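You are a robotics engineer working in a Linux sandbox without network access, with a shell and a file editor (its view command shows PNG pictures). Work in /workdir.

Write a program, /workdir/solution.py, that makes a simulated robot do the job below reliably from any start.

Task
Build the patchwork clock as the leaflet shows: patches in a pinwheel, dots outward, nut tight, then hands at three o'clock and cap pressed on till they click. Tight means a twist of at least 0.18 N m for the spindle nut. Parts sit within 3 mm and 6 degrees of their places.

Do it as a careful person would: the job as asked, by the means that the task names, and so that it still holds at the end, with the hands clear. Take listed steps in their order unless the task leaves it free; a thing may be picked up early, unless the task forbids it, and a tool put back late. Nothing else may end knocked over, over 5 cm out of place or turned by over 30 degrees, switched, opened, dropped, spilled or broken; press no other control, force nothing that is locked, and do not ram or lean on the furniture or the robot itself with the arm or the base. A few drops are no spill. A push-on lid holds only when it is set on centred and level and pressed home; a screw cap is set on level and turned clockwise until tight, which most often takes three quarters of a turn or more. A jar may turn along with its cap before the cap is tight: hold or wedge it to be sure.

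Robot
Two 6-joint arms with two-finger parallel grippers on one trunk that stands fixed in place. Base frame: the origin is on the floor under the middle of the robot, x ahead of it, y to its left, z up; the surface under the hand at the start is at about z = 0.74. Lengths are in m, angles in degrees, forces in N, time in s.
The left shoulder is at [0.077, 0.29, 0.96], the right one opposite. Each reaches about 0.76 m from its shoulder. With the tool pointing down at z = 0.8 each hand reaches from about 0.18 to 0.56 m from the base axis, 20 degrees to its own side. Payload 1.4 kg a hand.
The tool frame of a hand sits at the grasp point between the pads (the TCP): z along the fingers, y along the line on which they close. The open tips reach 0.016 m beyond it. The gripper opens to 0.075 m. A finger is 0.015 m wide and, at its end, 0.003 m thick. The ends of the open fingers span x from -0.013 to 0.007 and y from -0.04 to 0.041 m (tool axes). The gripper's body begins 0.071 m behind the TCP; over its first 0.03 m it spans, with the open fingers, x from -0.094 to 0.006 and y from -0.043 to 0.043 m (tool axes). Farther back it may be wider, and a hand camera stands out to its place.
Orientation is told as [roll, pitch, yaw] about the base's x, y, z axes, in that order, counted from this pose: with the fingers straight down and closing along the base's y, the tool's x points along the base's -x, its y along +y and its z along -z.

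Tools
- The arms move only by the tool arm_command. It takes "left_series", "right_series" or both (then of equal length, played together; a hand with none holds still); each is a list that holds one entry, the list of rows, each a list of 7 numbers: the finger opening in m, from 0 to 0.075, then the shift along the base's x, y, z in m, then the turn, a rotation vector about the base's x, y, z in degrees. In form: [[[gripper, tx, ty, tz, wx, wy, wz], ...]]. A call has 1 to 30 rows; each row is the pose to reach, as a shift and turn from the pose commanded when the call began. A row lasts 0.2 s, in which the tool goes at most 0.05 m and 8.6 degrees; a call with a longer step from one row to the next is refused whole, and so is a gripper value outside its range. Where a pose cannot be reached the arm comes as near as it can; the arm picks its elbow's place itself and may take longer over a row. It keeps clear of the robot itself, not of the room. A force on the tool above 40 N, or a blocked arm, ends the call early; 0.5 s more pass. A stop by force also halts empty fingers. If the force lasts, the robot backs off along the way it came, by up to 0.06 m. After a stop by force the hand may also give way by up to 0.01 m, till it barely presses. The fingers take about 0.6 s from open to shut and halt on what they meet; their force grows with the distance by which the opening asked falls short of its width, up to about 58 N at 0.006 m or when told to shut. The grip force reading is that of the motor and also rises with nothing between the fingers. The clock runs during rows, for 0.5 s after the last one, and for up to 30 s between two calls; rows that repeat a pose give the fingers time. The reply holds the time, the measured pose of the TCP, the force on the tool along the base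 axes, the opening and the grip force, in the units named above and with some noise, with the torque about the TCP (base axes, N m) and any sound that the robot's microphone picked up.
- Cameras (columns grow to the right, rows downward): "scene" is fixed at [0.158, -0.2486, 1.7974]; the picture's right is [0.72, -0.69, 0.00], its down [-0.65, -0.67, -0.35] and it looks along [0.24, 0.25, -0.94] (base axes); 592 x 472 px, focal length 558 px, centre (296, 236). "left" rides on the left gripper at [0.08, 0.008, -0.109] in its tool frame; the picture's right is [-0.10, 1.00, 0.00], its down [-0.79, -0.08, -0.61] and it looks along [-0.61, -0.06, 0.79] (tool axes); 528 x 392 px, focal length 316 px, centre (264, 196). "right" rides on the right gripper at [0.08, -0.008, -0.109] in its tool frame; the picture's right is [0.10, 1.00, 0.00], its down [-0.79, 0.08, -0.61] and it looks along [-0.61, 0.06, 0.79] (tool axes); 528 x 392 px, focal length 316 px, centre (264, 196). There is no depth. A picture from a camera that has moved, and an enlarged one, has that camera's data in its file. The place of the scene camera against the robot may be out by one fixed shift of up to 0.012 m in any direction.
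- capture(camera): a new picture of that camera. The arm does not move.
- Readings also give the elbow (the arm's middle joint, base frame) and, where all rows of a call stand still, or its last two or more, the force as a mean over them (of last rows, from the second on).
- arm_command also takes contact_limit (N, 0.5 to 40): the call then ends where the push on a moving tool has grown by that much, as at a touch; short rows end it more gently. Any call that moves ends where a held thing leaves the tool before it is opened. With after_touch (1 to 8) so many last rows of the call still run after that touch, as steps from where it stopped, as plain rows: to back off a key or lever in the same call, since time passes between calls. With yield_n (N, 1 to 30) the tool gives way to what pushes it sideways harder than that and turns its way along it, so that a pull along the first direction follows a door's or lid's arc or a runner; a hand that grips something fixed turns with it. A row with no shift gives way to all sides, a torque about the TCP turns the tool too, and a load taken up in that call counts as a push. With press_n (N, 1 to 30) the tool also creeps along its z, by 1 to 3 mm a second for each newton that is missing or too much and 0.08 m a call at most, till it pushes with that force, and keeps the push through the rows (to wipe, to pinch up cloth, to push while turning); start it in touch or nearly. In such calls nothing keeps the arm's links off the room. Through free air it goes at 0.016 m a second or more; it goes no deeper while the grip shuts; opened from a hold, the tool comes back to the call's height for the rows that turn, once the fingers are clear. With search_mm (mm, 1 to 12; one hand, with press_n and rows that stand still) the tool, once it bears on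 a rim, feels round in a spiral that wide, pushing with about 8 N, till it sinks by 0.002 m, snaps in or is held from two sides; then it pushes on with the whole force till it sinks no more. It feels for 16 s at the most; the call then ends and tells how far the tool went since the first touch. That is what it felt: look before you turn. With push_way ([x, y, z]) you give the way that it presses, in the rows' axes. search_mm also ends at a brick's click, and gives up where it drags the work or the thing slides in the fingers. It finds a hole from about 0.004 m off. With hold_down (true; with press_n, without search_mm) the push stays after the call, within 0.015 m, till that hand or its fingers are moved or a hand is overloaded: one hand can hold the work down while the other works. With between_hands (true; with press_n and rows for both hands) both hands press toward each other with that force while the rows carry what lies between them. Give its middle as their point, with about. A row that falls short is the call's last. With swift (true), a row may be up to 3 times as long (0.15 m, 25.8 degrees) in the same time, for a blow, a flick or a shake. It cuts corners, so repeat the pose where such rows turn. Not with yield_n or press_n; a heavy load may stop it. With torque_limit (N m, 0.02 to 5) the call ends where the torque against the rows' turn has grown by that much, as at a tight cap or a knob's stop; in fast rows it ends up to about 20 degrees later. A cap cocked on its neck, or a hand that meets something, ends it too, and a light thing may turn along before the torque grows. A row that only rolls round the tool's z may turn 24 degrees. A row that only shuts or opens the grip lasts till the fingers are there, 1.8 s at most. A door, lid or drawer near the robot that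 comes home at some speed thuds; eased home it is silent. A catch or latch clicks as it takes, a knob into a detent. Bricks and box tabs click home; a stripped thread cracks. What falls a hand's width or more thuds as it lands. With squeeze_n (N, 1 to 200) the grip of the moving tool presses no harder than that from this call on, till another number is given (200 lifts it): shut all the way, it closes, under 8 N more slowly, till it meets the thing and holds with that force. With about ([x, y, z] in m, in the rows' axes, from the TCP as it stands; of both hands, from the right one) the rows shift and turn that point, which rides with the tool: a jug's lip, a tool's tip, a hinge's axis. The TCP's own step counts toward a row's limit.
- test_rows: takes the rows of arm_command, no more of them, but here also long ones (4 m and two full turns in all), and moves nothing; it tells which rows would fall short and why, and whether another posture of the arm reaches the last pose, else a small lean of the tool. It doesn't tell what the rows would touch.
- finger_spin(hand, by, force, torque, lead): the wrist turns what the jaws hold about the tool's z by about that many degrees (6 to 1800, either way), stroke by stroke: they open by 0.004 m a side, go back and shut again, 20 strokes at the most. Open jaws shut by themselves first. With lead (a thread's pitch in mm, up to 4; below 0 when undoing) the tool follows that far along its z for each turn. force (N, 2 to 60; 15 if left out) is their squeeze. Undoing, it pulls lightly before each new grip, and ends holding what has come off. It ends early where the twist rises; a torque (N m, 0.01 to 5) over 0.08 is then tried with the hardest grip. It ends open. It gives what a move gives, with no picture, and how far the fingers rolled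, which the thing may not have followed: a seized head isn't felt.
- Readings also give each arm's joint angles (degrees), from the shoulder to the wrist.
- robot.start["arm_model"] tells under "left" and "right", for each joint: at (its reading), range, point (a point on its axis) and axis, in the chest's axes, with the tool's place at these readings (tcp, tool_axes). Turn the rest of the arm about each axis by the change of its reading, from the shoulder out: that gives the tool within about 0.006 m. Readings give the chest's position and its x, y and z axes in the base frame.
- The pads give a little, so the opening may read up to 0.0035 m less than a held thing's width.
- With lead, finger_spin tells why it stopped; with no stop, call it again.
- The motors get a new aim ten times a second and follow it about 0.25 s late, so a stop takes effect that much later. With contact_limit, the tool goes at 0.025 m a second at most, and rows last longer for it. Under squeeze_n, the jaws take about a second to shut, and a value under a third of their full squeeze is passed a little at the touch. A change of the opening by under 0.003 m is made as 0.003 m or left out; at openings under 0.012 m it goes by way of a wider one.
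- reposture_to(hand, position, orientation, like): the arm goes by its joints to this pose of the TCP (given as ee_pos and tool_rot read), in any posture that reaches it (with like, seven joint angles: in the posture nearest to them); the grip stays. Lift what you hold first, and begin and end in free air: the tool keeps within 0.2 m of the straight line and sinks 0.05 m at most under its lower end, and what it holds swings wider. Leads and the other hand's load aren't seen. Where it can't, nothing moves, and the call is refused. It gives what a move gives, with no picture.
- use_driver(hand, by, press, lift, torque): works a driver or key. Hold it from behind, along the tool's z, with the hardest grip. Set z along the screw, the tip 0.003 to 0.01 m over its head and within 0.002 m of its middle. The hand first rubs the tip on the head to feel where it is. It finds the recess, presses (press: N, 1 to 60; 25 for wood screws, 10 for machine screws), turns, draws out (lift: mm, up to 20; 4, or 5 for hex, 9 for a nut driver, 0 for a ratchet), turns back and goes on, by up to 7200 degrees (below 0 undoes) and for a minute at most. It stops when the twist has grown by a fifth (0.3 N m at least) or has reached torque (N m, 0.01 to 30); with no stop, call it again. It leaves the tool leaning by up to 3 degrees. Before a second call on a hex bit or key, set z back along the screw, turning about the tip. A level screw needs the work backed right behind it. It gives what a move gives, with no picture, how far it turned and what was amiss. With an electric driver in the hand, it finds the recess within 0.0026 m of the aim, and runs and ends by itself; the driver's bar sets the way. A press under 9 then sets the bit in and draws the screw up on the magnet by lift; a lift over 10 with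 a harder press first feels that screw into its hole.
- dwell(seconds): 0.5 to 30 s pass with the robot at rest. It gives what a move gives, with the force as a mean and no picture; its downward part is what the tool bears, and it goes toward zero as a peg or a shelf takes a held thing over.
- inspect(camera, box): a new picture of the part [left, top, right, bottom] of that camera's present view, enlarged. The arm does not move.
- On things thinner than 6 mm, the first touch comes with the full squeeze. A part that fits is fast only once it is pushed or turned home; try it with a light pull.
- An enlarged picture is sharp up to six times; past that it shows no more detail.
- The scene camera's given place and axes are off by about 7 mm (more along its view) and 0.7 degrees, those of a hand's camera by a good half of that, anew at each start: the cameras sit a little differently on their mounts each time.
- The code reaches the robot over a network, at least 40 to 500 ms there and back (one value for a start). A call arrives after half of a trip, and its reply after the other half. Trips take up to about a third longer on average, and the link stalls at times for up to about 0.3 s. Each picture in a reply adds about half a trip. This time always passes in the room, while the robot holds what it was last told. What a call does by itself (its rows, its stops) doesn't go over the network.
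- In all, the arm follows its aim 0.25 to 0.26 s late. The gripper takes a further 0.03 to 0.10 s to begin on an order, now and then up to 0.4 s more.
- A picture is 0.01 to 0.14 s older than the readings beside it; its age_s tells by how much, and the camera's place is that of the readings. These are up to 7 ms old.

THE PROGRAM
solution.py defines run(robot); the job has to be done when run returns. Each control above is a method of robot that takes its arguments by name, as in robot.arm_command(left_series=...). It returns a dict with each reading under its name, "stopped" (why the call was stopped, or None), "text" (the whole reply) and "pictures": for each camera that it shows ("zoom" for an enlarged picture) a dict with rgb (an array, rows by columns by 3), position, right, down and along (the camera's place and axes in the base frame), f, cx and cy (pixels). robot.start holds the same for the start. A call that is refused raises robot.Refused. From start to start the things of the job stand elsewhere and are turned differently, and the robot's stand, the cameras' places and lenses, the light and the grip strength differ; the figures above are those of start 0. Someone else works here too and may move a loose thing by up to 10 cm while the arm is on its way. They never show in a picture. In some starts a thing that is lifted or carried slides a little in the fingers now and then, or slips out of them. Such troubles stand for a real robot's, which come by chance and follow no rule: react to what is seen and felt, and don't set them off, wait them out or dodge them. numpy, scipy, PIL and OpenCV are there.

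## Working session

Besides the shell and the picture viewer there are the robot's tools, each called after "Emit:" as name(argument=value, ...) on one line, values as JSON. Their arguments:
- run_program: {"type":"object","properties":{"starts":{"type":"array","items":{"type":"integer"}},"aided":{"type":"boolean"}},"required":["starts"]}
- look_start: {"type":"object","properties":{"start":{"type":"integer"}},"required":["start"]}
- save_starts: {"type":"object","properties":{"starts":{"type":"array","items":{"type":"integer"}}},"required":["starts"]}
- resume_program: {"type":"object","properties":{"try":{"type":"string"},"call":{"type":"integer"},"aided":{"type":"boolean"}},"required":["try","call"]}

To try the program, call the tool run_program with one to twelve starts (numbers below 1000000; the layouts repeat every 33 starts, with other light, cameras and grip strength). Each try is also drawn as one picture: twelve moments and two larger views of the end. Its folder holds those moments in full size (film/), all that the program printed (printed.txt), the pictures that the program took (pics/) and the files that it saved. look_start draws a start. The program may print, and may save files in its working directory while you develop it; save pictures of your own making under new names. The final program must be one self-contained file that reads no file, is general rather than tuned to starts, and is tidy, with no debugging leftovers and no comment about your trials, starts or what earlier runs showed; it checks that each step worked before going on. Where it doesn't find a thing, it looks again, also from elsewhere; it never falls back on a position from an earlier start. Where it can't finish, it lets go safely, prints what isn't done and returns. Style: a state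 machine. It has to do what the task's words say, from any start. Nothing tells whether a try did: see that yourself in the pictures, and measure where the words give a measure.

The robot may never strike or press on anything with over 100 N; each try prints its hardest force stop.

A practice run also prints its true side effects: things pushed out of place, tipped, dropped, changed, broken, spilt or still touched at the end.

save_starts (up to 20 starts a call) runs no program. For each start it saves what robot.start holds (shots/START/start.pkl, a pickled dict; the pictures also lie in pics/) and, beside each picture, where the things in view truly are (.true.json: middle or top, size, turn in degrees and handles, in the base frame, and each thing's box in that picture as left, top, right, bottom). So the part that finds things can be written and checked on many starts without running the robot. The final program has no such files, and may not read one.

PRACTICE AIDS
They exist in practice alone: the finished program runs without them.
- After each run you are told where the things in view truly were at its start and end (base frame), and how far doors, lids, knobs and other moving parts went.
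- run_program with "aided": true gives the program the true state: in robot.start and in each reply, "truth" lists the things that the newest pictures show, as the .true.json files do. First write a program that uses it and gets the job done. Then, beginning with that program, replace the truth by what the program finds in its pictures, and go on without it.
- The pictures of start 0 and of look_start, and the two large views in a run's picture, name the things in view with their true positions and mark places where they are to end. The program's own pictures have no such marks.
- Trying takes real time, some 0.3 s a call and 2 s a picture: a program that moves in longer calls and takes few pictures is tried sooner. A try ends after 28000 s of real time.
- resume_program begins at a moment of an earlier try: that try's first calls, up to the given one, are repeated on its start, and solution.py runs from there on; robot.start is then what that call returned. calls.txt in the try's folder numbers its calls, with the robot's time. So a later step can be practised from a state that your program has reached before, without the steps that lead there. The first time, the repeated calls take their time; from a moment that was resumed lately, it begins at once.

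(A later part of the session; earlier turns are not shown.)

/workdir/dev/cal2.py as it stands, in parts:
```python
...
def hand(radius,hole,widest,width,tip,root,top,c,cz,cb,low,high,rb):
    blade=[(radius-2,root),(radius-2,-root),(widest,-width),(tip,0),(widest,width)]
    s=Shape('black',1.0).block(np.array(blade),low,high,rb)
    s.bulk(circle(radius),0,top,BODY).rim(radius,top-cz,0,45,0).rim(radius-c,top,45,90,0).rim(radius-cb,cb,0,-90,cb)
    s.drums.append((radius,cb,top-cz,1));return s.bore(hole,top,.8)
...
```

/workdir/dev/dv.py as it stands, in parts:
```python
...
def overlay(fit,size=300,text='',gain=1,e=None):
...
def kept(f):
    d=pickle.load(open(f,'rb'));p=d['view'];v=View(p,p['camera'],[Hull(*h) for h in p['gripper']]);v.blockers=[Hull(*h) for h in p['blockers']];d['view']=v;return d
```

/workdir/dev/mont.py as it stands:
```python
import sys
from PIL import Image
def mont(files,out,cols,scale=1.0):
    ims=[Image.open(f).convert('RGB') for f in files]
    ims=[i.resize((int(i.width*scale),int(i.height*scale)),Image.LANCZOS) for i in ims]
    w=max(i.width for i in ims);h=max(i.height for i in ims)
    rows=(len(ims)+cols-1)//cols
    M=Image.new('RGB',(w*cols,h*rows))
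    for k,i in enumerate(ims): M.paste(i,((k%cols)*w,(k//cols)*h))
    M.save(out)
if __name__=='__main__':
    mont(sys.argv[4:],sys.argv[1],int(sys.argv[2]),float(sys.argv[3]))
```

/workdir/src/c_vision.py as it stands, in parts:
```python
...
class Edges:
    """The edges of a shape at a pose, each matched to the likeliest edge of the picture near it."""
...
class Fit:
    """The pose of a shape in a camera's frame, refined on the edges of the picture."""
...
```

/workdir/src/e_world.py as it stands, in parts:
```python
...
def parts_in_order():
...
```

```bash
cd /workdir && ls runs | tail -14; for s in 24 9 13 18; do echo == $s; dev/tr 027_start$s 0 2000 'RESULT|tighten|click|stroke|TROUBLE|  nut' 170 | head -60; done
```

```text
025_start2
026_start1
027_start0
027_start1
027_start13
027_start18
027_start2
027_start24
027_start3
027_start4
027_start5
027_start7
027_start8
027_start9
== 24
[67] nut [500. -155.56 750.5] -153.92 0.00
[151] RESULT centre square True 0.92 0.69 [0.67 0.51 -0.71 -0.09 -1.09 0.26]
[427] TROUBLE the nut does not come into line with its seat
[433] RESULT nut False 0.82 0.89 [-1.28 -1.99 11.33 -0.61 0.5 0.]
[438] nut 0.84 [-1.5 -0.95 28.61] 27.02 0.45 clock [524.12 39.39 769.57] -0.76
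[446] stroke 1 [-26.95 67.93 35.64 68.23 -18.9 -71.08] lag [0.53 3.74 -2.69 3.28 -1.04 -1.26] [-10.3 4.1 2.8] [0.13 0.14 0.1] w 23.00 dp [-0.36 0.65 -2.57]
[452] nut 0.86 [-1.69 -1.31 27.76] 25.72 0.79 clock [522.27 37.61 768.65] -1.09
[462] stroke 2 [-26.89 68.74 34.54 70.03 -18.98 -76.1] lag [0.21 2.98 -1.35 2.35 -0.73 -1.55] [-10.2 3.2 2.5] [0.15 0.23 0.09] w 23.00 dp [0.37 2.33 -2.5]
[468] nut 0.85 [-1.6 -1.09 27.49] 25.80 0.63 clock [522.36 38.45 769.75] -1.01
[474] stroke 3 [-26.12 71.24 29.92 75.9 -22.21 -90.1] lag [0.35 3.69 -2.72 2.96 -0.42 -1.64] [-8.7 3.9 2.6] [0.18 0.28 0.1] w 23.40 dp [-0.7 0.99 -2.02]
[480] nut 0.85 [-1.37 -1.1 26.77] 25.17 0.46 clock [521.13 39.55 769.5] -0.84
[509] TROUBLE the left arm does not get to where it should
[517] nut 0.84 [-1.28 -0.74 26.53] 25.24 0.26 clock [521.31 39.18 770.34] -0.88
[545] stroke 4 [-26.3 69.58 32.97 71.78 -20.5 -77.41] lag [0.49 3.47 -2.19 2.64 -0.54 -1.36] [-9.6 3.9 3.3] [0.12 0.09 0.09] w 25.00 dp [-0.77 -0.21 -2.54]
[551] nut 0.86 [-1.27 -0.96 26.05] 24.61 0.42 clock [520.4 39.56 769.63] -0.87
[561] stroke 5 [-26.62 69.32 33. 71.88 -19.7 -78.09] lag [0.51 2.86 -0.95 1.79 -0.76 -1.55] [-11.5 4.6 2.8] [0.11 -0.01 0.08] w 23.00 dp [-0.69 0.04 -2.51]
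[567] nut 0.85 [-1.27 -1.06 25.54] 23.97 0.35 clock [520.71 40.12 769.24] -0.87
[583] stroke 6 [-26.61 69.7 33.21 72.62 -20.02 -84.09] lag [0.27 3.54 -2.04 2.41 -0.72 -1.54] [-8.1 4.2 3.2] [0.07 0.16 0.11] w 24.30 dp [0.69 1.66 -2.64]
[589] nut 0.87 [-1.85 -0.64 23.9] 22.43 0.39 clock [520.47 39.64 770.18] -0.88
[611] stroke 7 [-26.65 69.18 34.17 70.98 -19.49 -77.71] lag [0.49 3.04 -1.03 1.76 -0.89 -1.39] [-9.7 3.7 2.5] [0.06 0.02 0.1] w 24.30 dp [0.1 0.34 -2.55]
[617] nut 0.86 [-1.41 -1.18 24.42] 22.80 0.52 clock [520.29 40.14 770.08] -0.90
[637] stroke 8 [-26.61 70.7 30.71 74.71 -19.91 -83.89] lag [0.43 4.25 -3.49 3.09 -1.14 -1.66] [-9.7 3.4 2.2] [0.13 0.12 0.1] w 23.00 dp [-0.28 1.56 -2.83]
[643] nut 0.85 [-1.56 -1.16 23.78] 21.99 0.69 clock [519.67 40.52 769.94] -0.96
[651] stroke 9 [-26.72 69.52 33.21 73. -19.7 -83.81] lag [0.43 3.47 -1.93 2.23 -0.96 -1.53] [-9. 4.3 2.9] [0.19 0.14 0.09] w 25.00 dp [-0.04 1.27 -2.79]
[657] nut 0.86 [-1.19 -0.85 22.69] 21.42 0.21 clock [519.71 40.36 769.97] -0.97
[663] stroke 10 [-26.63 68.68 35.2 71.52 -20.02 -83.9] lag [0.48 4.12 -3.21 3.18 -1.22 -1.63] [-7.8 3.1 2.] [0.17 0.16 0.05] w 23.00 dp [0.43 1.54 -2.77]
[669] nut 0.85 [-1.18 -0.86 22.05] 20.72 0.30 clock [519.54 41.67 769.58] -0.90
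[679] stroke 11 [-26.9 70.69 31.09 74.4 -19.1 -84.1] lag [0.42 3.04 -0.97 1.48 -1.1 -1.11] [-11.1 3.9 2.5] [-0.01 -0.12 0.14] w 25.00 dp [0.32 1.57 -2.27]
[685] nut 0.85 [-1.26 -1.03 21.75] 20.08 0.43 clock [519.02 41.09 769.01] -0.92
[699] stroke 12 [-26.18 71.82 29.42 76.61 -21.41 -91.] lag [0.47 2.88 -0.75 1.53 -0.81 -1.47] [1.6 -1.9 6.] [0.14 0.21 0.09] w 23.00 dp [0.46 0.41 -2.65]
[705] nut 0.84 [0.34 -2.43 23.63] 22.46 0.42 clock [519.33 41.93 770.11] -0.94
[713] stroke 13 [-26.62 70.47 31.47 74.38 -19.82 -84.21] lag [0.48 2.58 -0.12 1. -0.98 -1.32] [-7.5 3.7 2.4] [0.16 0.11 0.11] w 24.60 dp [-0.04 0.84 -2.55]
[719] nut 0.85 [-0.94 -1.58 21.09] 19.40 0.53 clock [519.12 40.82 770.42] -1.05
[742] stroke 14 [-26.4 71.5 30.31 76.42 -20.5 -91.88] lag [0.42 2.36 0.22 0.89 -1.07 -1.88] [-2.5 1.2 3.7] [0.18 0.18 0.09] w 23.00 dp [0.69 1.65 -2.73]
[748] nut 0.85 [-1.34 -1.3 19.93] 18.08 0.47 clock [517.4 42.96 769.17] -0.91
[777] TROUBLE the left arm does not get to where it should
[784] nut 0.86 [-0.92 -1.39 20.07] 18.61 0.32 clock [518.11 42.08 770.6] -1.02
[811] stroke stopped 15 [-30.82 66.17 40.91 67.34 20.39 76.09] [-0.03 -0.02 0.07]
[811] STATE tighten t 863.30
[812] tighten 74.91 lag [0.19 0.6 2.38 -1.63 -2.04 -2.58] [7.3 -6.5 7.3] [0.04 -0.1 0.38] w 24.30
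[813] tighten 73.52 lag [-0.26 0.29 2.91 -2.1 0.14 -3.33] [7.6 -5.4 6.8] [-0.06 -0.04 0.52] w 24.30
[819] RESULT nut True 0.84 0.89 [-1.69 -1.33 2.65 -0.58 0.77 0.]
[876] STATE click t 920.30
[878] click 10 False [0.32 0.47 -1.07 -0.55 -1.51 0.46]
[880] click 18 True [0.37 0.29 0.39 -0.63 -1.47 0.47]
[886] RESULT hour hand True 0.44 0.85 [0.01 0.33 0.33 0.13 -0.15 -0.85]
[1014] STATE click t 1035.20
[1016] click 10 False [0.15 0.48 -1.87 1.36 -1.06 0.45]
[1018] click 18 True [-0.15 0.12 0.14 1.65 -1.25 0.45]
[1024] RESULT minute hand True 0.72 0.91 [-1.23 0. 0.98 0.17 0.1 -0.39]
[1073] STATE click t 1091.70
[1075] click 10 False [0.33 0.08 -1.09 0.11 0.42 -0.]
[1077] click 18 False [0.32 -0.11 -0.88 0.07 0.46 0.]
[1079] click 25 True [0.49 -0.35 0.67 0.1 0.4 0.]
[1085] RESULT cap True 0.95 1.00 [-0.41 -0.54 0.45 -0.19 0.26 0.]
== 9
[73] nut [463.73 -137.94 750.5] -146.33 0.00
[179] RESULT centre square True 0.88 0.89 [-0.64 0.21 -0.37 -0.48 0.2 0.25]
[338] TROUBLE the nut does not come into line with its seat
[344] RESULT nut False 0.85 0.89 [-1.83 -1.06 11.34 -0.45 0.81 -0.]
[349] nut 0.82 [-0.65 -1.7 29.14] 27.07 0.38 clock [462.41 79. 767.93] 6.50
[360] stroke 1 [-32.45 48.56 71.28 58. -13.59 -107.6] lag [-0.13 2.64 -0.62 1.92 1.71 -1.4] [-7. 3. 3.2] [0.06 0.19 0.1] w 23.00 dp [-0.57 0.05 -3.05]
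[366] nut 0.83 [-0.78 -1.98 28.49] 26.13 0.62 clock [462.38 77.63 768.03] 6.38
[373] stroke 2 [-32.52 48.88 70.9 58.22 -13.31 -108.1] lag [-0.21 2.68 -0.65 1.98 1.59 -1.26] [-6.6 3.8 3.1] [-0.01 0.19 0.09] w 23.10 dp [-0.16 0.05 -3.18]
[379] nut 0.82 [-0.58 -1.56 27.07] 25.26 0.43 clock [463.31 78.06 767.85] 6.36
[388] stroke 3 [-32.48 48.64 71.88 57.12 -13.49 -107.69] lag [-0.08 2.7 -0.61 1.96 1.9 -1.43] [-6.4 2.5 4.] [-0.01 0.2 0.1] w 23.10 dp [-0.61 -0.25 -3.16]
[394] nut 0.82 [-0.79 -2. 26.61] 24.28 0.73 clock [462.76 77.62 767.72] 6.31
[401] stroke 4 [-32.37 48.42 72.3 56.88 -13.68 -107.71] lag [-0.03 2.84 -0.92 2.2 1.54 -1.54] [-5.9 3. 4.] [0.02 0.18 0.09] w 23.00 dp [-0.29 1.44 -3.44]
[407] nut 0.81 [-0.75 -1.94 25.59] 23.33 0.80 clock [462.51 78.16 767.78] 6.36
[414] stroke 5 [-32.38 49.06 71.59 57.21 -13.6 -107.8] lag [-0.05 2.6 -0.45 1.86 1.63 -1.56] [-6.4 2.9 3.8] [0.05 0.19 0.11] w 23.10 dp [-0.3 -0.11 -3.12]
[420] nut 0.83 [-0.65 -1.8 24.54] 22.42 0.58 clock [462.53 78.22 767.53] 6.28
[429] stroke 6 [-32.4 48.79 72.18 56.69 -13.72 -107.6] lag [-0.04 2.83 -0.89 2.27 1.7 -1.79] [-6.8 3.6 3.] [0.01 0.22 0.09] w 23.00 dp [-0.62 0.22 -3.55]
[435] nut 0.80 [-0.8 -2.07 23.91] 21.48 0.78 clock [462.13 77.7 767.85] 6.20
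[440] stroke 7 [-32.27 48.85 72.45 56.33 -13.79 -107.72] lag [0.02 2.63 -0.39 1.93 1.7 -1.59] [-4.6 1.9 3.6] [0.07 0.21 0.09] w 23.00 dp [0.07 -0.36 -3.2]
[446] nut 0.78 [-0.66 -1.72 22.54] 20.54 0.54 clock [462.09 78.27 767.41] 6.32
[457] stroke 8 [-32.41 49.23 71.98 56.57 -13.51 -107.61] lag [-0.17 2.82 -0.58 1.99 1.77 -1.63] [-6.9 3.5 3.3] [0.04 0.23 0.11] w 23.10 dp [-0.22 0.13 -3.21]
[463] nut 0.79 [-0.72 -1.78 21.69] 19.60 0.64 clock [462.89 77.07 767.82] 6.24
[474] stroke 9 [-32.42 49.07 72.58 55.88 -13.7 -107.7] lag [-0.01 2.89 -0.78 2.18 1.68 -1.63] [-4.9 1.5 3.8] [0.05 0.17 0.11] w 23.10 dp [-0.19 0.9 -3.58]
[480] nut 0.83 [-0.73 -1.9 20.8] 18.61 0.80 clock [462.85 77.27 767.71] 6.16
[487] stroke stopped 10 [-32.41 44.24 81.09 34.61 -4. -18.31] [0. -0.02 -0.01]
[487] STATE tighten t 651.20
[488] tighten -18.90 lag [0.01 4.18 0.42 2.95 -1.5 -2.63] [-5.8 2.8 8.2] [0.05 -0.01 0.36] w 23.10
[489] tighten -20.11 lag [-0.07 1.12 0.53 2.83 -1.76 -3.37] [2.3 -2.3 4.2] [0.04 -0.04 0.58] w 23.10
[495] RESULT nut True 0.81 0.90 [-1.01 1.59 2.83 0.63 0.16 0.]
[568] STATE click t 718.60
[570] click 10 False [0.27 -0.33 -1.35 -1.19 -0.8 0.18]
[572] click 18 True [0.75 0.64 -0.01 -1.27 -0.77 0.33]
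[578] RESULT hour hand False 0.37 0.89 [-0.02 -0.01 -0.21 0.6 -0.13 0.19]
[582] RESULT hour hand True 0.51 0.85 [0.61 -0.29 -1.6 0.93 0.12 1.22]
[675] STATE click t 837.30
[677] click 10 False [0.59 0.68 -1.66 0.4 -0.14 -0.39]
[679] click 18 False [0.99 1.16 -1.84 0.4 -0.13 -0.3]
[681] click 25 True [0.05 -0.08 -0.08 0.36 -0.21 -0.4]
[687] RESULT minute hand True 0.52 0.91 [-0.78 0.07 1.3 0.19 0.31 -0.14]
[723] STATE click t 893.80
[725] click 10 False [0.08 0.22 -1.18 -0.35 -0.36 -0.]
[727] click 18 True [-0.16 0.95 0.18 -0.35 -0.3 -0.]
[733] RESULT cap True 0.93 1.00 [-0.49 -0.57 0.58 -0.19 0.24 0.]
[736] RESULT centre square True 0.80 0.37 [-0.07 1.06 -0.52 0.4 0.45 -1.51]
[737] RESULT nut True 0.85 0.51 [-1.46 -0.97 2.32 0.86 0.53 -0.]
[738] RESULT hour hand False 0.39 0.62 [1.37 1.33 -2.6 -0.49 1.55 2.24]
[739] RESULT minute hand False 0.71 0.65 [12.28 7.36 -11.33 -1.42 -0.41 -0.92]
[740] RESULT cap True 0.94 1.00 [-0.53 -0.51 0.73 -0.13 0.07 0.]
[743] RESULT hour hand True 0.41 0.63 [0.53 1.66 -2.65 -3.57 -0.55 -0.15]
[744] RESULT minute hand False 0.29 0.59 [1.17 12.75 -8.37 27.53 -1.47 -2.65]
[747] RESULT minute hand False 0.74 0.44 [12.87 -0.72 -9.67 -2.09 -1.39 0.17]
[751] RESULT minute hand False 0.39 0.77 [0.09 -0.67 -1.15 0.35 1.29 -0.98]
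[754] RESULT minute hand True 0.40 0.78 [-0.79 -0.25 2.26 0.17 0.15 -0.01]
== 13
[81] nut [496.09 -173.22 750.5] -136.40 0.00
[152] RESULT centre square True 0.91 0.71 [0.37 -0.58 -0.44 -0.13 -1.22 0.97]
[431] stroke 1 [44.78 68.79 33.72 80.53 -18.71 -83.01] lag [0.27 2.77 -0.3 0.74 -0.86 -1.16] [-5.7 -6.2 3.7] [0.14 -0.09 0.09] w 23.00 dp [-4.1 -0.86 0.06]
[437] nut 0.78 [-0.75 -1.62 28.61] 26.75 0.47 clock [437.02 66.66 769.7] 4.38
[444] stroke 2 [-32.86 46.37 76.72 62.24 -15.57 -108.89] lag [0.3 2.45 -0.62 1.32 1.16 -1.46] [-5.8 3.2 2.9] [0.13 0.16 0.08] w 24.80 dp [0.52 1.5 -1.98]
[450] nut 0.81 [-0.81 -1.96 28.03] 25.78 0.80 clock [437.12 67.68 769.87] 4.48
[457] stroke 3 [-32.83 46.8 76.35 62.24 -15.72 -107.99] lag [0.14 2.15 -0.37 0.99 1.45 -1.27] [-8.3 3.1 2.7] [-0.08 0.09 0.09] w 24.40 dp [-0.01 1.29 -2.16]
[463] nut 0.83 [-0.69 -1.59 26.86] 24.97 0.70 clock [437.51 67.12 769.7] 4.40
[470] stroke 4 [-33.03 47.12 75.8 62.5 -15.41 -107.7] lag [-0.01 2.47 -0.94 1.49 1.49 -1.31] [-6.9 4.2 2.2] [-0.08 -0.04 0.08] w 23.00 dp [-1.02 -0.28 -2.04]
[476] nut 0.81 [-0.86 -1.82 26.14] 24.00 0.81 clock [437.43 66.76 769.89] 4.36
[483] stroke 5 [-33.09 47.29 75.61 62.72 -15.41 -107.99] lag [-0.02 2.44 -0.94 1.41 1.54 -1.24] [-6.6 4.3 2.] [-0.06 0. 0.04] w 23.00 dp [-1.5 -0.2 -2.48]
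[489] nut 0.80 [-0.84 -1.86 25.33] 23.12 0.68 clock [437.26 66.55 769.76] 4.39
[494] stroke 6 [-32.99 47.91 74.7 63.4 -15.48 -107.9] lag [-0.12 2.19 -0.4 0.85 1.63 -1.33] [-7.3 3.7 2.9] [-0.06 -0.04 0.08] w 23.00 dp [-1.67 -0.57 -2.]
[500] nut 0.81 [-0.8 -1.85 24.32] 22.14 0.76 clock [437.77 66.59 769.52] 4.36
[509] stroke 7 [-32.77 47.59 75.59 62.49 -15.48 -108.3] lag [0.09 2.08 -0.19 0.75 1.31 -1.23] [-8.1 3. 2.6] [-0.1 0.04 0.08] w 23.00 dp [-0.1 1.52 -2.14]
[515] nut 0.80 [-0.93 -2.05 23.6] 21.16 0.99 clock [438.41 67.37 769.67] 4.50
[520] stroke 8 [-32.8 47.78 75.7 62.01 -15.4 -107.7] lag [-0.04 2.45 -0.72 1.28 1.43 -1.47] [-7.8 2.6 2.5] [0.07 0.08 0.09] w 23.00 dp [-0.61 0.55 -2.07]
[526] nut 0.80 [-0.72 -1.82 22.4] 20.28 0.82 clock [439.14 67.54 769.77] 4.55
[533] stroke 9 [-32.94 47.31 76.55 61.15 -15.11 -107.3] lag [0.12 2.3 -0.48 1.11 1.72 -1.14] [-6. 3. 3.5] [0.06 0.19 0.08] w 23.00 dp [-0.33 0.79 -2.38]
[539] nut 0.80 [-0.77 -1.75 21.4] 19.35 0.53 clock [438.84 67.38 769.7] 4.49
[546] stroke 10 [-32.82 47.77 75.82 61.84 -15.61 -107.5] lag [0.01 2.24 -0.29 0.91 1.62 -1.35] [-4.7 2.6 4.2] [0.03 0.15 0.12] w 23.00 dp [-0.37 0.67 -2.05]
[552] nut 0.83 [-0.73 -1.84 20.5] 18.38 0.77 clock [438.33 66.36 769.75] 4.36
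[559] stroke stopped 11 [-32.86 43.47 83.81 41.61 5.5 28.39] [-0.04 -0.03 -0.01]
[559] STATE tighten t 622.30
[560] tighten 27.89 lag [0.01 1.21 2.35 -1.27 -1.5 -2.66] [4.7 -3.7 8.2] [0.1 -0.03 0.44] w 23.00
[561] tighten 27.00 lag [0.36 1.15 2.46 -1.44 -1.75 -3.74] [4.3 -4.2 7.5] [0.11 0.03 0.53] w 23.00
[567] RESULT nut True 0.82 0.85 [-0.94 0.12 1.42 -0.34 0.38 -0.]
[654] STATE click t 703.20
[656] click 10 False [-0.62 -1.55 -1.5 -0.7 -0.84 -0.9]
[658] click 18 False [-0.88 -1.37 -1.54 -0.69 -0.84 -0.91]
[660] click 25 True [-0.48 -1.22 -0.22 -0.84 -0.87 -0.82]
[666] RESULT hour hand True 0.53 0.90 [0.04 0.14 0.09 0.45 -0.38 0.16]
[740] STATE click t 808.10
[742] click 10 False [0.74 -0.1 -1.7 -1.13 -1.35 -0.53]
[744] click 18 True [0.81 0.58 -0.22 -1.15 -1.36 -0.47]
[750] RESULT minute hand True 0.48 0.89 [-0.61 -0.01 0.95 -0.46 0.33 0.37]
[791] STATE click t 862.30
[793] click 10 True [0.21 0.09 0.1 -0.05 0.25 -0.]
[799] RESULT cap True 0.93 1.00 [-0.37 -0.46 0.51 -0.18 0.22 0.]
[802] RESULT centre square True 0.84 0.16 [2.33 2.37 -3.55 0.45 -0.54 3.36]
[803] RESULT nut True 0.85 0.50 [-1.68 -1.29 2.78 0.79 0.48 0.]
[804] RESULT hour hand False 0.47 0.37 [7.37 5.81 -10.94 -2.71 -2.9 -1.43]
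[805] RESULT minute hand False 0.69 0.59 [20.17 17.05 -26.09 10.52 -8.94 -4.7]
[806] RESULT cap True 0.92 1.00 [-0.6 -0.55 0.78 -0.18 0.11 -0.]
[809] RESULT hour hand False 0.52 0.40 [-2.27 6.56 -4.69 -0.88 1.78 0.18]
[810] RESULT minute hand False 0.59 0.63 [-12.68 23.34 -20.87 -40.16 5.48 14.07]
[813] RESULT hour hand True 0.46 0.68 [1.64 -0.94 -1.92 0.36 1.37 2.33]
[814] RESULT minute hand True 0.80 0.80 [-0.51 0.32 0.38 0.2 0.29 0.09]
== 18
[77] nut [474.37 -150.4 750.5] -146.98 0.00
[162] RESULT centre square True 0.75 0.87 [1.07 -0.18 -0.26 0.68 -1.46 -0.26]
[374] stroke stopped 1 [-27.83 49.76 70.4 61.37 -7.03 -77.99] [-0.04 -0.14 0.]
[374] STATE tighten t 405.20
[375] tighten -79.91 lag [-0.41 1.09 2.62 0.98 -1.04 -1.46] [3.8 -2.2 6.3] [-0.18 -0.53 0.1] w 22.90
[376] tighten -81.60 lag [0.45 1.08 2.67 -2.12 -0.14 -1.75] [3.4 -4.6 8.6] [0.02 -0.22 0.08] w 22.90
[377] tighten -83.99 lag [-0.42 1.33 2.17 -0.02 -1.22 -1.34] [5.1 -2.2 9.3] [0.07 -0.03 0.07] w 22.90
[378] tighten -86.09 lag [0.42 1.25 2.29 1.45 -0.09 -1.23] [4.2 -5.1 8.9] [0.04 -0.2 0.1] w 22.90
[379] tighten -87.80 lag [-0.4 1.3 2.22 -1.62 -0.17 -1.52] [5. -2.8 9.9] [-0.1 0.01 0.06] w 22.90
[380] tighten -90.00 lag [0.48 1.27 2.25 1.52 -0.5 -1.31] [7.3 -4.6 7.9] [0. -0.07 0.1] w 22.90
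[381] tighten -91.49 lag [-0.42 1.47 1.92 -1.18 -0.17 -1.82] [3.4 -2.4 8.5] [-0.05 0. 0.13] w 22.90
[382] tighten -93.99 lag [0.48 2.97 -0.02 1.65 -0.13 -1.33] [-4.6 1.4 5.9] [-0.28 -0.46 0.13] w 22.90
[383] tighten -96.21 lag [-0.43 1.3 2.21 -0.05 -0.17 -1.12] [5.4 -3.7 8.5] [-0.08 -0.02 0.11] w 22.90
[384] tighten -98.01 lag [0.46 1.33 2.19 1.78 -0.21 -1.34] [5.9 -4. 7.5] [-0.15 -0.04 0.11] w 22.90
[385] tighten -100.40 lag [-0.39 1.38 1.97 1.82 -0.93 -0.97] [7.9 -2.1 7.2] [-0.08 0.05 0.08] w 22.90
[386] tighten -102.19 lag [0.48 1.15 0.17 1.5 -0.19 -1.2] [-5.6 1.3 2.8] [-0.33 -0.47 0.09] w 22.90
[387] tighten -104.19 lag [-0.38 1.34 2.17 -1.24 -0.21 -1.22] [6.9 -3.3 8.2] [-0.06 0.15 0.1] w 22.90
[388] tighten -106.10 lag [0.48 1.14 1.2 1.66 -0.71 -1.34] [-0.4 -1.1 5.4] [-0.3 -0.51 0.1] w 22.90
[389] stroke 2 [-27.84 47.49 74.8 62.21 -6.31 -106.3] lag [0.12 1.16 0.8 0.12 -0.65 0.17] [-4.6 1.9 5.9] [-0.27 -0.33 -0.07] w 22.90 dp [0.51 -1.43 -0.09]
[395] nut 0.82 [0.59 1.87 29.03] 26.83 0.84 clock [471.69 106.25 770.14] 178.88
[402] stroke 3 [-24.34 49.79 70.21 67.01 -14.63 -108.49] lag [0.01 2.46 -0.27 0.98 1.53 -1.59] [-7.1 1.2 2.7] [0.07 0.05 0.11] w 23.70 dp [-1.28 1.01 -1.64]
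[408] nut 0.82 [0.63 1.93 28.2] 25.93 1.23 clock [471.72 105. 770.09] 178.66
[423] stroke 4 [-24.28 49.8 70.77 66.37 -14.49 -108.7] lag [0.24 2.17 0. 0.8 1.22 -1.32] [-7.8 2.3 2.3] [-0.15 -0.06 0.09] w 24.40 dp [-0.66 1.69 -2.16]
[429] nut 0.82 [0.48 1.74 27.12] 25.13 0.50 clock [472.21 106.18 770.22] 178.89
[438] stroke 5 [-24.32 49.57 71.31 65.67 -14.3 -108.41] lag [0.37 2.25 -0.38 1.22 1.2 -1.67] [-8.8 2.5 3.2] [-0.14 -0.04 0.09] w 24.80 dp [-0.63 1.75 -2.05]
[444] nut 0.82 [0.6 2.06 26.51] 24.13 0.97 clock [472.72 106.51 770.2] 178.95
[451] stroke 6 [-24.52 49.73 70.98 65.91 -13.92 -108.31] lag [0.06 2.34 -0.68 1.33 1.38 -1.44] [-8.5 2.3 2.2] [0.06 0.16 0.08] w 24.40 dp [-1.11 1.56 -1.66]
[457] nut 0.82 [0.57 1.84 25.37] 23.19 1.14 clock [472.67 106.41 769.93] 178.85
[468] stroke 7 [-24.32 49.88 71.15 65.57 -14.52 -108.52] lag [0.05 2.5 -1.03 1.83 1.44 -1.76] [-7. 2.4 2.8] [0. 0.11 0.09] w 22.90 dp [-0.97 0.65 -1.97]
[474] nut 0.83 [0.58 1.91 24.58] 22.28 1.07 clock [472.32 106.75 769.9] 178.89
[481] stroke 8 [-24.48 51.08 69.08 67.49 -14.41 -109.] lag [-0.18 2.18 -0.33 0.88 1.65 -1.43] [-7.1 2. 3.] [0.06 0.03 0.13] w 23.70 dp [-2.66 -0.73 -2.1]
[487] nut 0.81 [0.69 2.03 23.75] 21.33 1.39 clock [472.6 105.73 769.89] 178.74
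[498] stroke 9 [-24.16 50.15 71.1 65.47 -14.57 -108.91] lag [0.33 2.41 -0.54 1.32 1.16 -1.63] [-7.7 0.9 3.] [0.19 0.22 0.09] w 24.40 dp [-0.83 1.21 -1.66]
[504] nut 0.81 [0.55 1.83 22.69] 20.55 0.83 clock [472.78 106.14 769.99] 178.78
[513] stroke 10 [-24.23 50.48 70.49 66. -14.51 -108.51] lag [0.14 2.28 -0.21 0.95 1.25 -1.73] [-6.5 2. 2.7] [0.06 0.25 0.13] w 24.80 dp [-1.04 1.55 -1.69]
[519] nut 0.81 [0.54 1.72 21.65] 19.60 0.86 clock [472.7 105.86 769.93] 178.77
[526] stroke 11 [-24.44 50.77 70.48 65.81 -14.42 -108.6] lag [-0.04 2.54 -0.77 1.44 1.38 -1.63] [-7.5 2.2 3.8] [-0.02 0.13 0.1] w 24.10 dp [-1.67 0.24 -1.95]
[532] nut 0.83 [0.44 1.6 20.66] 18.80 0.49 clock [472.37 105.52 770.15] 178.54
[540] stroke stopped 12 [-24.33 49.17 73.1 58.02 -15.6 -80.7] [0.02 -0.12 0.02]
[540] STATE tighten t 761.90
[541] tighten -81.31 lag [-0.07 3.76 0.71 1.24 -1.24 -2.81] [-7.8 3. 8.6] [-0.09 -0.44 0.45] w 22.90
[542] tighten -82.29 lag [0.45 1.07 2.55 1.65 1.04 -3.9] [5.4 -4.6 7.2] [0.04 -0.21 0.58] w 22.90
[548] RESULT nut True 0.79 0.90 [-0.64 -1.46 2.32 -0.88 0.82 -0.]
[581] TROUBLE the hour hand has turned in the fingers
[587] RESULT hour hand False 0.40 0.88 [-0.18 0.98 -0.84 -0.85 -0.41 0.1]
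[622] TROUBLE there is no way to take the hour hand
[639] TROUBLE there is no way to take the hour hand
[643] TROUBLE there is no way to take the hour hand
[656] TROUBLE there is no way to take the hour hand
[659] TROUBLE there is no way to take the hour hand
```

```bash
cd /workdir && dev/tr 027_start4 628 800 'STATE (pick|bring|release|recover|carry)|plan|seating|insert|TROUBLE|RESULT|sank|TEXT' 170 | grep -v "STATE insert" | head -60
```

```text
[628] RESULT yellow patch True 0.91 0.88 [-0.41 0.14 0.79 -0.01 -0.23 0.38]
[628] STATE plan t 672.60
[628] plan left 5.22 open 72.42 [4.22 -0.51 26.09] q [12.29 70.94 39.48 46.06 5. 10.53] pitch 36.01
[630] STATE pick t 677.20
[659] STATE carry t 701.10
[659] seating left 4.71 open 73.64 [-40.5 40.5 0.]
[664] STATE plan t 716.00
[664] plan left 0.33 open 72.00 [1.03 -0. 26.31] q [-54.03 35.39 106.84 26.48 -8.79 -34.3] pitch 12.00
[666] STATE pick t 718.90
[683] STATE carry t 733.60
[683] seating left 0.23 open 72.23 [-40.5 40.5 0.]
[683] STATE bring t 733.60
[700] sank 2.53 2 [0.02 0.15 0.06 -0.11 -0. 0.01] [-0.37 0.21 -1.21] [-4.6 0.8 4.4]
[702] sank 0 5 [0.02 0.14 0.05 -0.08 -0.03 -0.] [-0.44 0.14 -1.17] [0.3 0.3 5.9]
[705] insert [-1.7 0.14 -8.69 -0.24 0.16 -0.41] gap 2.69 depth 0.00 sight [-0.05 -0.63 -0.78]
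[714] sank 2.69 2 [0.04 0.12 0.07 -0.09 0.01 0.01] [-0.35 0.4 -1.04] [-4.3 0.8 4.7]
[716] sank 0 5 [-0.03 0.13 0.05 -0.06 -0. 0.] [-0.55 -0.06 -1.08] [-0.6 -0.5 5.4]
[719] insert [-1.69 0.08 -8.68 -0.29 0.19 -0.41] gap 2.68 depth 0.00 sight [-0.05 -0.63 -0.78]
[731] sank 2.70 2 [-0.06 0.16 0.03 -0.05 0. -0.] [-0.61 -0.27 -1.18] [-3.5 1.3 4.4]
[733] sank 0 5 [0.05 0.13 0.08 -0.12 -0.02 -0.02] [-0.3 0.33 -1.17] [-1.7 -0.1 5.9]
[736] insert [-1.69 0.08 -8.69 -0.31 0.18 -0.39] gap 2.69 depth 0.00 sight [-0.05 -0.63 -0.78]
[737] sank 2.69 2 [-0.03 0.1 0.09 -0.09 -0.02 0.] [-0.57 -0.17 -1.] [-4.5 0.4 5.4]
[739] sank 0 5 [-0.15 0.11 0.1 -0.09 -0.03 0.] [-0.86 -0.95 -1.09] [-1.6 0.4 5.4]
[742] insert [-1.72 0.08 -8.61 -0.25 0.18 -0.4] gap 2.61 depth 0.00 sight [-0.05 -0.63 -0.78]
[781] sank 2.74 2 [-0.02 0.14 0.05 -0.1 0.01 -0.] [-0.36 -0.06 -1.12] [-0.6 -0.3 3.4]
[783] sank 0 5 [-0.18 0.14 0.06 -0.14 0.01 0.] [-0.5 -1.15 -1.16] [-0.9 0.1 5.1]
[786] insert [-1.43 0.18 -8.68 -0.23 0.12 -0.37] gap 2.68 depth 0.00 sight [-0.05 -0.63 -0.77]
[800] sank 2.73 2 [-0.05 0.12 0.04 -0.06 0.03 -0.01] [-0.42 -0.17 -0.95] [-3.4 0.4 4.6]
```

```bash
cd /workdir && dev/tr 027_start18 548 623 'STATE|plan|seat|insert|TROUBLE|RESULT|sank|TEXT|held|identify' 150 | head -60
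```

```text
[548] RESULT nut True 0.79 0.90 [-0.64 -1.46 2.32 -0.88 0.82 -0.]
[548] STATE choose t 771.00
[548] STATE plan t 771.00
[548] plan left 1.37 open 34.31 [1.88 -0.19 18.52] q [-37.51 71.62 41. 70.74 -3.08 47.46] pitch 18.02
[548] STATE approach t 771.00
[550] STATE pick t 778.60
[563] held 0.93 0.80 [-0.19 -0.02 0.24 -0.17 -0.02 0.72] w 16.60
[563] STATE carry t 792.00
[563] seating left 1.00 open 33.94 [0. 0. 29.]
[563] STATE bring t 792.00
[565] held 0.50 0.81 [-3.42 -0.29 4.73 -0. -2.05 0.86] w 16.60
[567] held 0.52 0.81 [1.64 0.12 -2.24 -0.12 0.96 -0.77] w 16.60
[567] STATE align t 797.70
[567] seat [-0.25 -2.04 -36.4 -0.38 0.26 -0.7] ledge 26.00 gap 10.40 aside 2.00 F [-0.6 0.4 -1.]
[569] seat [-1.12 -0.31 -24.4 0.42 1.04 -0.14] ledge 20.00 gap 4.40 aside 2.00 F [-0.3 -0.1 -0.9]
[571] held 0.53 0.80 [1.71 0.16 -2.38 0.19 0.89 0.] w 16.60
[572] seat [1.19 0.35 -24.86 1.34 0.87 -0.13] ledge 26.00 gap -1.14 aside 1.54 F [0.3 -0.7 -0.1]
[574] held 0.51 0.81 [1.12 0.11 -1.88 0.07 -0.13 0.04] w 16.60
[575] seat [1.01 0.33 -21.97 0.14 0.44 0.34] ledge 20.00 gap 1.97 aside 0.70 F [4. -1.8 0.7]
[575] STATE insert t 804.50
[576] sank 1.97 2 [-0.02 0.66 -0.03 0. -0.01 -0.01] [-1.38 0.4 -4.92] [-3.1 0.7 1.8]
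[578] sank 0 5 [-0.06 1.44 -0.03 -0.45 -0.19 -0.01] [-1.73 -0.4 -10.71] [-0.7 -0.3 2.6]
[580] held 0.52 0.45 [-2.86 -4.83 -5.71 -0.61 34.94 -2.46] w 16.60
[581] insert [-5.01 -2.78 -14.38 34.52 8.87 -1.46] gap -5.62 depth 0.00 sight [-0.04 0.78 -0.62]
[581] STATE align t 811.40
[581] seat [-5.01 -2.78 -14.38 34.52 8.87 -1.46] ledge 10.00 gap 4.38 aside 6.42 F [-0.1 -0.3 0.7]
[581] TROUBLE the hour hand has turned in the fingers
[581] STATE recover t 811.40
[581] STATE release t 811.40
[587] RESULT hour hand False 0.40 0.88 [-0.18 0.98 -0.84 -0.85 -0.41 0.1]
[588] STATE choose t 819.70
[588] STATE find t 819.70
[595] identify hour hand False 0.90 0.32 132.64 [394.44 178.98 881.35] 78.32
[595] identify hour hand True 0.86 0.37 129.14 [398.76 181.55 879.73] 101.91
[598] identify hour hand False 0.43 0.97 88.36 [517.93 55.65 848.9] 120.41
[598] identify hour hand True 0.50 0.78 87.41 [473.61 50.97 840.] 129.29
[599] identify hour hand False 0.63 0.57 69.47 [484.46 36.44 816.49] 51.62
[599] identify hour hand True 0.63 0.57 69.47 [484.46 36.44 816.49] 51.62
[600] identify hour hand False 0.46 0.99 11.63 [501.16 254.73 759.45] 61.02
[600] identify hour hand True 0.53 1.00 13.86 [498.45 250.28 772.42] 120.38
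[601] identify cap False 0.90 0.72 5.17 [458.53 -201.68 745.22] 0.44
[604] identify hour hand False 0.33 0.89 61.54 [472.85 106.45 801.73] 0.75
[606] identify hour hand False 0.62 0.44 138.99 [453.04 131.07 890.96] 115.93
[606] identify hour hand True 0.62 0.44 138.99 [453.04 131.07 890.96] 115.93
[607] identify hour hand False 0.36 0.60 18.54 [441.33 196.14 768.58] 97.69
[607] identify hour hand True 0.39 1.00 35.98 [425.05 186.75 788.67] 134.82
[608] identify hour hand False 0.34 0.89 61.54 [472.88 106.49 801.66] 0.75
[608] identify hour hand True 0.34 0.89 61.42 [472.93 106.52 801.54] 0.78
[610] identify hour hand False 0.42 1.00 -2.48 [667.92 -46.3 741.64] 27.50
[610] identify hour hand True 0.45 0.87 1.11 [664.78 -12.71 745.42] 28.77
[611] identify hour hand False 0.47 0.94 18.64 [642.47 -35.87 763.21] 31.10
[611] identify hour hand True 0.48 0.86 17.27 [645.8 -7.24 761.75] 30.19
[616] identify hour hand False 0.40 0.86 59.05 [473.26 105.09 799.23] 1.17
[616] identify hour hand True 0.40 0.86 59.04 [473.26 105.09 799.22] 1.20
[617] identify hour hand True 0.32 0.07 -7.64 [476.51 91.95 778.2] 95.01
[618] identify hour hand False 0.33 1.00 54.24 [508.08 40.11 799.28] 34.58
[618] identify hour hand True 0.76 0.44 113.96 [427.67 96.63 866.55] 131.21
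[619] identify hour hand False 0.34 0.74 16.93 [516.73 1.09 763.35] 46.42
[619] identify hour hand True 0.78 0.62 115.95 [439.57 97.4 868.58] 132.51
[620] identify hour hand False 0.39 0.85 59.57 [473.19 105.31 799.76] 1.20
```

```bash
cd /workdir && cat dev/dm.py; python3 dev/dm.py 027_start18 563 588 hour 12; dev/tr 027_start4 683 745 'seat|held' 130 | head -24
```

```text
import sys,glob,os
from mont import mont
# dm.py rundir from to [pattern] [step]
d=glob.glob('/workdir/runs/'+sys.argv[1])[0];a,b=int(sys.argv[2]),int(sys.argv[3]);pat=sys.argv[4] if len(sys.argv)>4 else ''
F=[f for f in sorted(glob.glob(d+'/dbg/*.jpg')) if a<=int(os.path.basename(f).split('_')[0])<=b and pat in os.path.basename(f)]
n=int(sys.argv[5]) if len(sys.argv)>5 else 9
if len(F)>n: F=[F[round(i*(len(F)-1)/(n-1))] for i in range(n)]
mont(F,'/workdir/dev/m1.png',3 if n<=9 else 4,1.0 if n<=9 else .75)
[683] held 0.85 0.89 [-0.06 0.14 0.03 -0.26 -0.04 -0.11] w 54.90
[683] seating left 0.23 open 72.23 [-40.5 40.5 0.]
[685] held 0.90 0.89 [0.04 -0.01 -0.08 0.16 0.02 0.04] w 54.90
[687] held 0.91 0.89 [0.01 0. -0.01 -0.02 0.02 -0.01] w 54.90
[687] seat [4.77 -5.46 -75.12 -0.59 0.07 -1.21] ledge 6.00 gap 69.12 aside 0.10 F [-1.2 -0.6 -0.1]
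[689] seat [0.97 -4.76 -27.46 0.42 0.36 0.54] ledge 6.00 gap 21.46 aside 3.43 F [3.7 -0.6 0.1]
[691] seat [4.42 -6.15 -27.45 0.14 -0.33 0.53] ledge 6.00 gap 21.45 aside 0.88 F [1.7 -0.2 -0.2]
[693] seat [-1.7 -2.25 -13.5 -0.09 0.37 -0.39] ledge 6.00 gap 7.50 aside 2.10 F [-0.8 0.2 -0.1]
[695] seat [0.17 -1.46 -13.68 0.06 -0.21 -0.32] ledge 6.00 gap 7.68 aside 0.64 F [-2.7 0.7 0.1]
[697] seat [-1.57 0.5 -8.48 0.55 0. -0.39] ledge 6.00 gap 2.48 aside 0.41 F [1.1 -0.1 2.2]
[699] seat [-1.6 0.46 -8.53 0.51 -0.09 -0.34] ledge 6.00 gap 2.53 aside 0.40 F [0.3 -0.4 2.5]
[704] held 0.91 0.89 [0.2 0.07 -0.23 -0.27 0.75 -0.02] w 54.90
[705] seat [-1.7 0.14 -8.69 -0.24 0.16 -0.41] ledge 6.00 gap 2.69 aside 0.48 F [3.6 -1. 2.]
[707] seat [-1.71 0.15 -8.68 -0.24 0.17 -0.41] ledge 6.00 gap 2.68 aside 0.49 F [1.5 -0.9 2.6]
[709] held 0.91 0.89 [0.02 -0.01 -0.01 0.02 0.03 0.02] w 54.90
[710] seat [-1.7 0.12 -8.68 -0.27 0.16 -0.4] ledge 6.00 gap 2.68 aside 0.49 F [-0.2 0.7 1.3]
[712] held 0.92 0.89 [-0. -0. 0. 0.01 0.01 0.] w 54.90
[713] seat [-1.7 0.12 -8.69 -0.27 0.16 -0.39] ledge 6.00 gap 2.69 aside 0.49 F [0.3 -0.4 1.7]
[718] held 0.90 0.89 [0. 0.01 -0. -0.02 0.02 -0.] w 54.90
[719] seat [-1.69 0.08 -8.68 -0.29 0.19 -0.41] ledge 6.00 gap 2.68 aside 0.50 F [-0.6 -0.2 2.9]
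[721] seat [-1.68 0.08 -8.68 -0.27 0.21 -0.41] ledge 6.00 gap 2.68 aside 0.50 F [-0.6 -0.3 2.1]
[723] held 0.91 0.89 [0. -0. -0. 0.01 0. 0.01] w 54.90
[724] seat [-1.7 0.09 -8.69 -0.3 0.16 -0.38] ledge 6.00 gap 2.69 aside 0.51 F [0.8 -1.3 1.8]
[726] held 0.92 0.89 [0. -0. -0. 0.01 0. 0.] w 54.90
```

View /workdir/dev/m1.png

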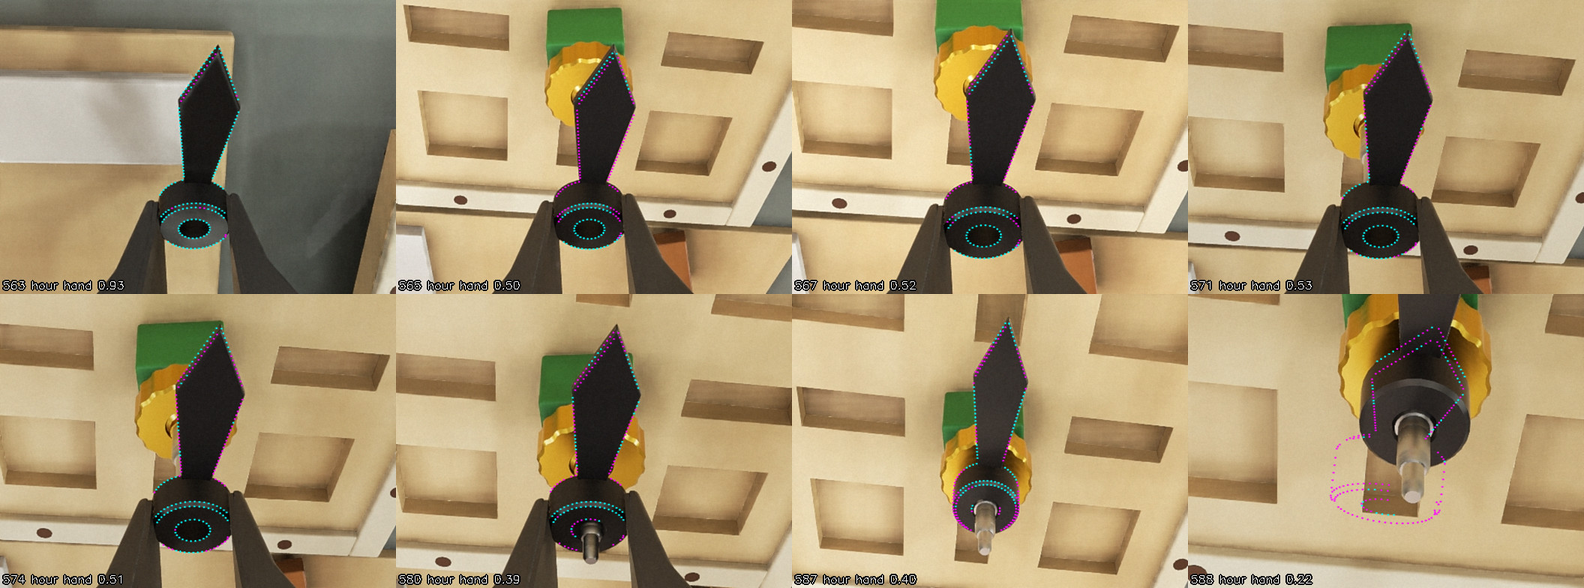

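```bash
cd /workdir/dev && cat > e1.py <<'EOF'
from dv import *
from e_world import *
P={p.name:p for p in parts_in_order()}
d=kept('/workdir/runs/027_start18/keep/0587_seated-hour-hand.pkl');v=d['view']
f=Fit(v,P['hour hand'].shape,d['T'],1)
e=Edges(v,f.shape,f.T,5)
print(f.score,v.f,f.T[2,3],f.noise)
for k in (0,1):
    m=e.kind==k;print(k,m.sum(),'\n',e.offset[m][::2].round(1),'\n',e.quality[m][::2].round(1))
row=v.rgb[100].astype(int);c=np.flatnonzero(row[:,0]<70)
print(row[c[0]-9:c[0]+6,0],row[c[-1]-6:c[-1]+9,0])
cv2.imwrite('m1.png',overlay(f,900)[...,::-1])
EOF
python3 e1.py
```

```text
0.39927694973879685 855.7 179.85948108670914 0.5878949268381332
0 0 
 [] 
 []
1 205 
 [ 1.6  1.7 -6.  -6.   0.5 -0.4 -0.3 -0.3 -0.3  0.5  0.4 -4.2 -4.1 -5.  -6.   0.  -0.5 -0.2  2.6  2.7  3.2 -5.1 -4.  -4.5 -4.   0.2 -0.4  0.1 -4.  -4.  -4.  -4.  -6.   0.1  0.  -0.3 -0.  -0.3 -4.
 -4.  -4.8  0.1  0.3  0.1 -0.4 -4.  -4.  -4.  -4.  -4.  -0.   0.2  0.3  0.2  0.1  0.1  0.1 -5.4 -4.8 -4.  -6.  -6.  -4.  -4.9 -4.9 -5.1 -5.7 -4.3 -6.  -2.6  0.4  0.4  0.3  0.2  0.3 -0.2  0.3  5.2
 -0.1 -0.9 -6.  -4.  -4.6 -5.  -4.  -4.  -4.5 -1.7 -4.6 -4.  -0.1 -0.1 -0.2 -0.4 -0.3  3.6 -6.  -0.1 -4.4 -6.  -4.  -4.  -4. ] 
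 [0.9 0.9 0.  0.  1.  1.  1.  1.  1.  1.  1.  0.  0.  0.  0.  1.  1.  1.  1.  1.  1.  0.  0.  0.1 0.  1.  1.  1.  0.  0.  0.  0.  0.  1.  1.  0.9 1.  0.9 0.  0.  0.1 1.  0.9 0.8 1.  0.  0.  0.  0.
 0.  1.  0.9 0.9 1.  1.  0.9 0.9 0.6 0.  0.  0.  0.  0.  0.  0.  0.  0.  0.  0.  0.6 0.9 0.9 0.9 1.  1.  1.  0.7 0.8 0.7 0.  0.  0.  0.  0.  0.  0.  0.  0.  0.  0.  1.  1.  1.  1.  1.  1.  0.  1.
 0.9 0.  0.  0.  0. ]
[192 191 192 190 185 158 120 106  72  68  65  60  58  58  59] [ 58  59  56  54  51  48  65 101 129 174 201 205 203 205 202]
```

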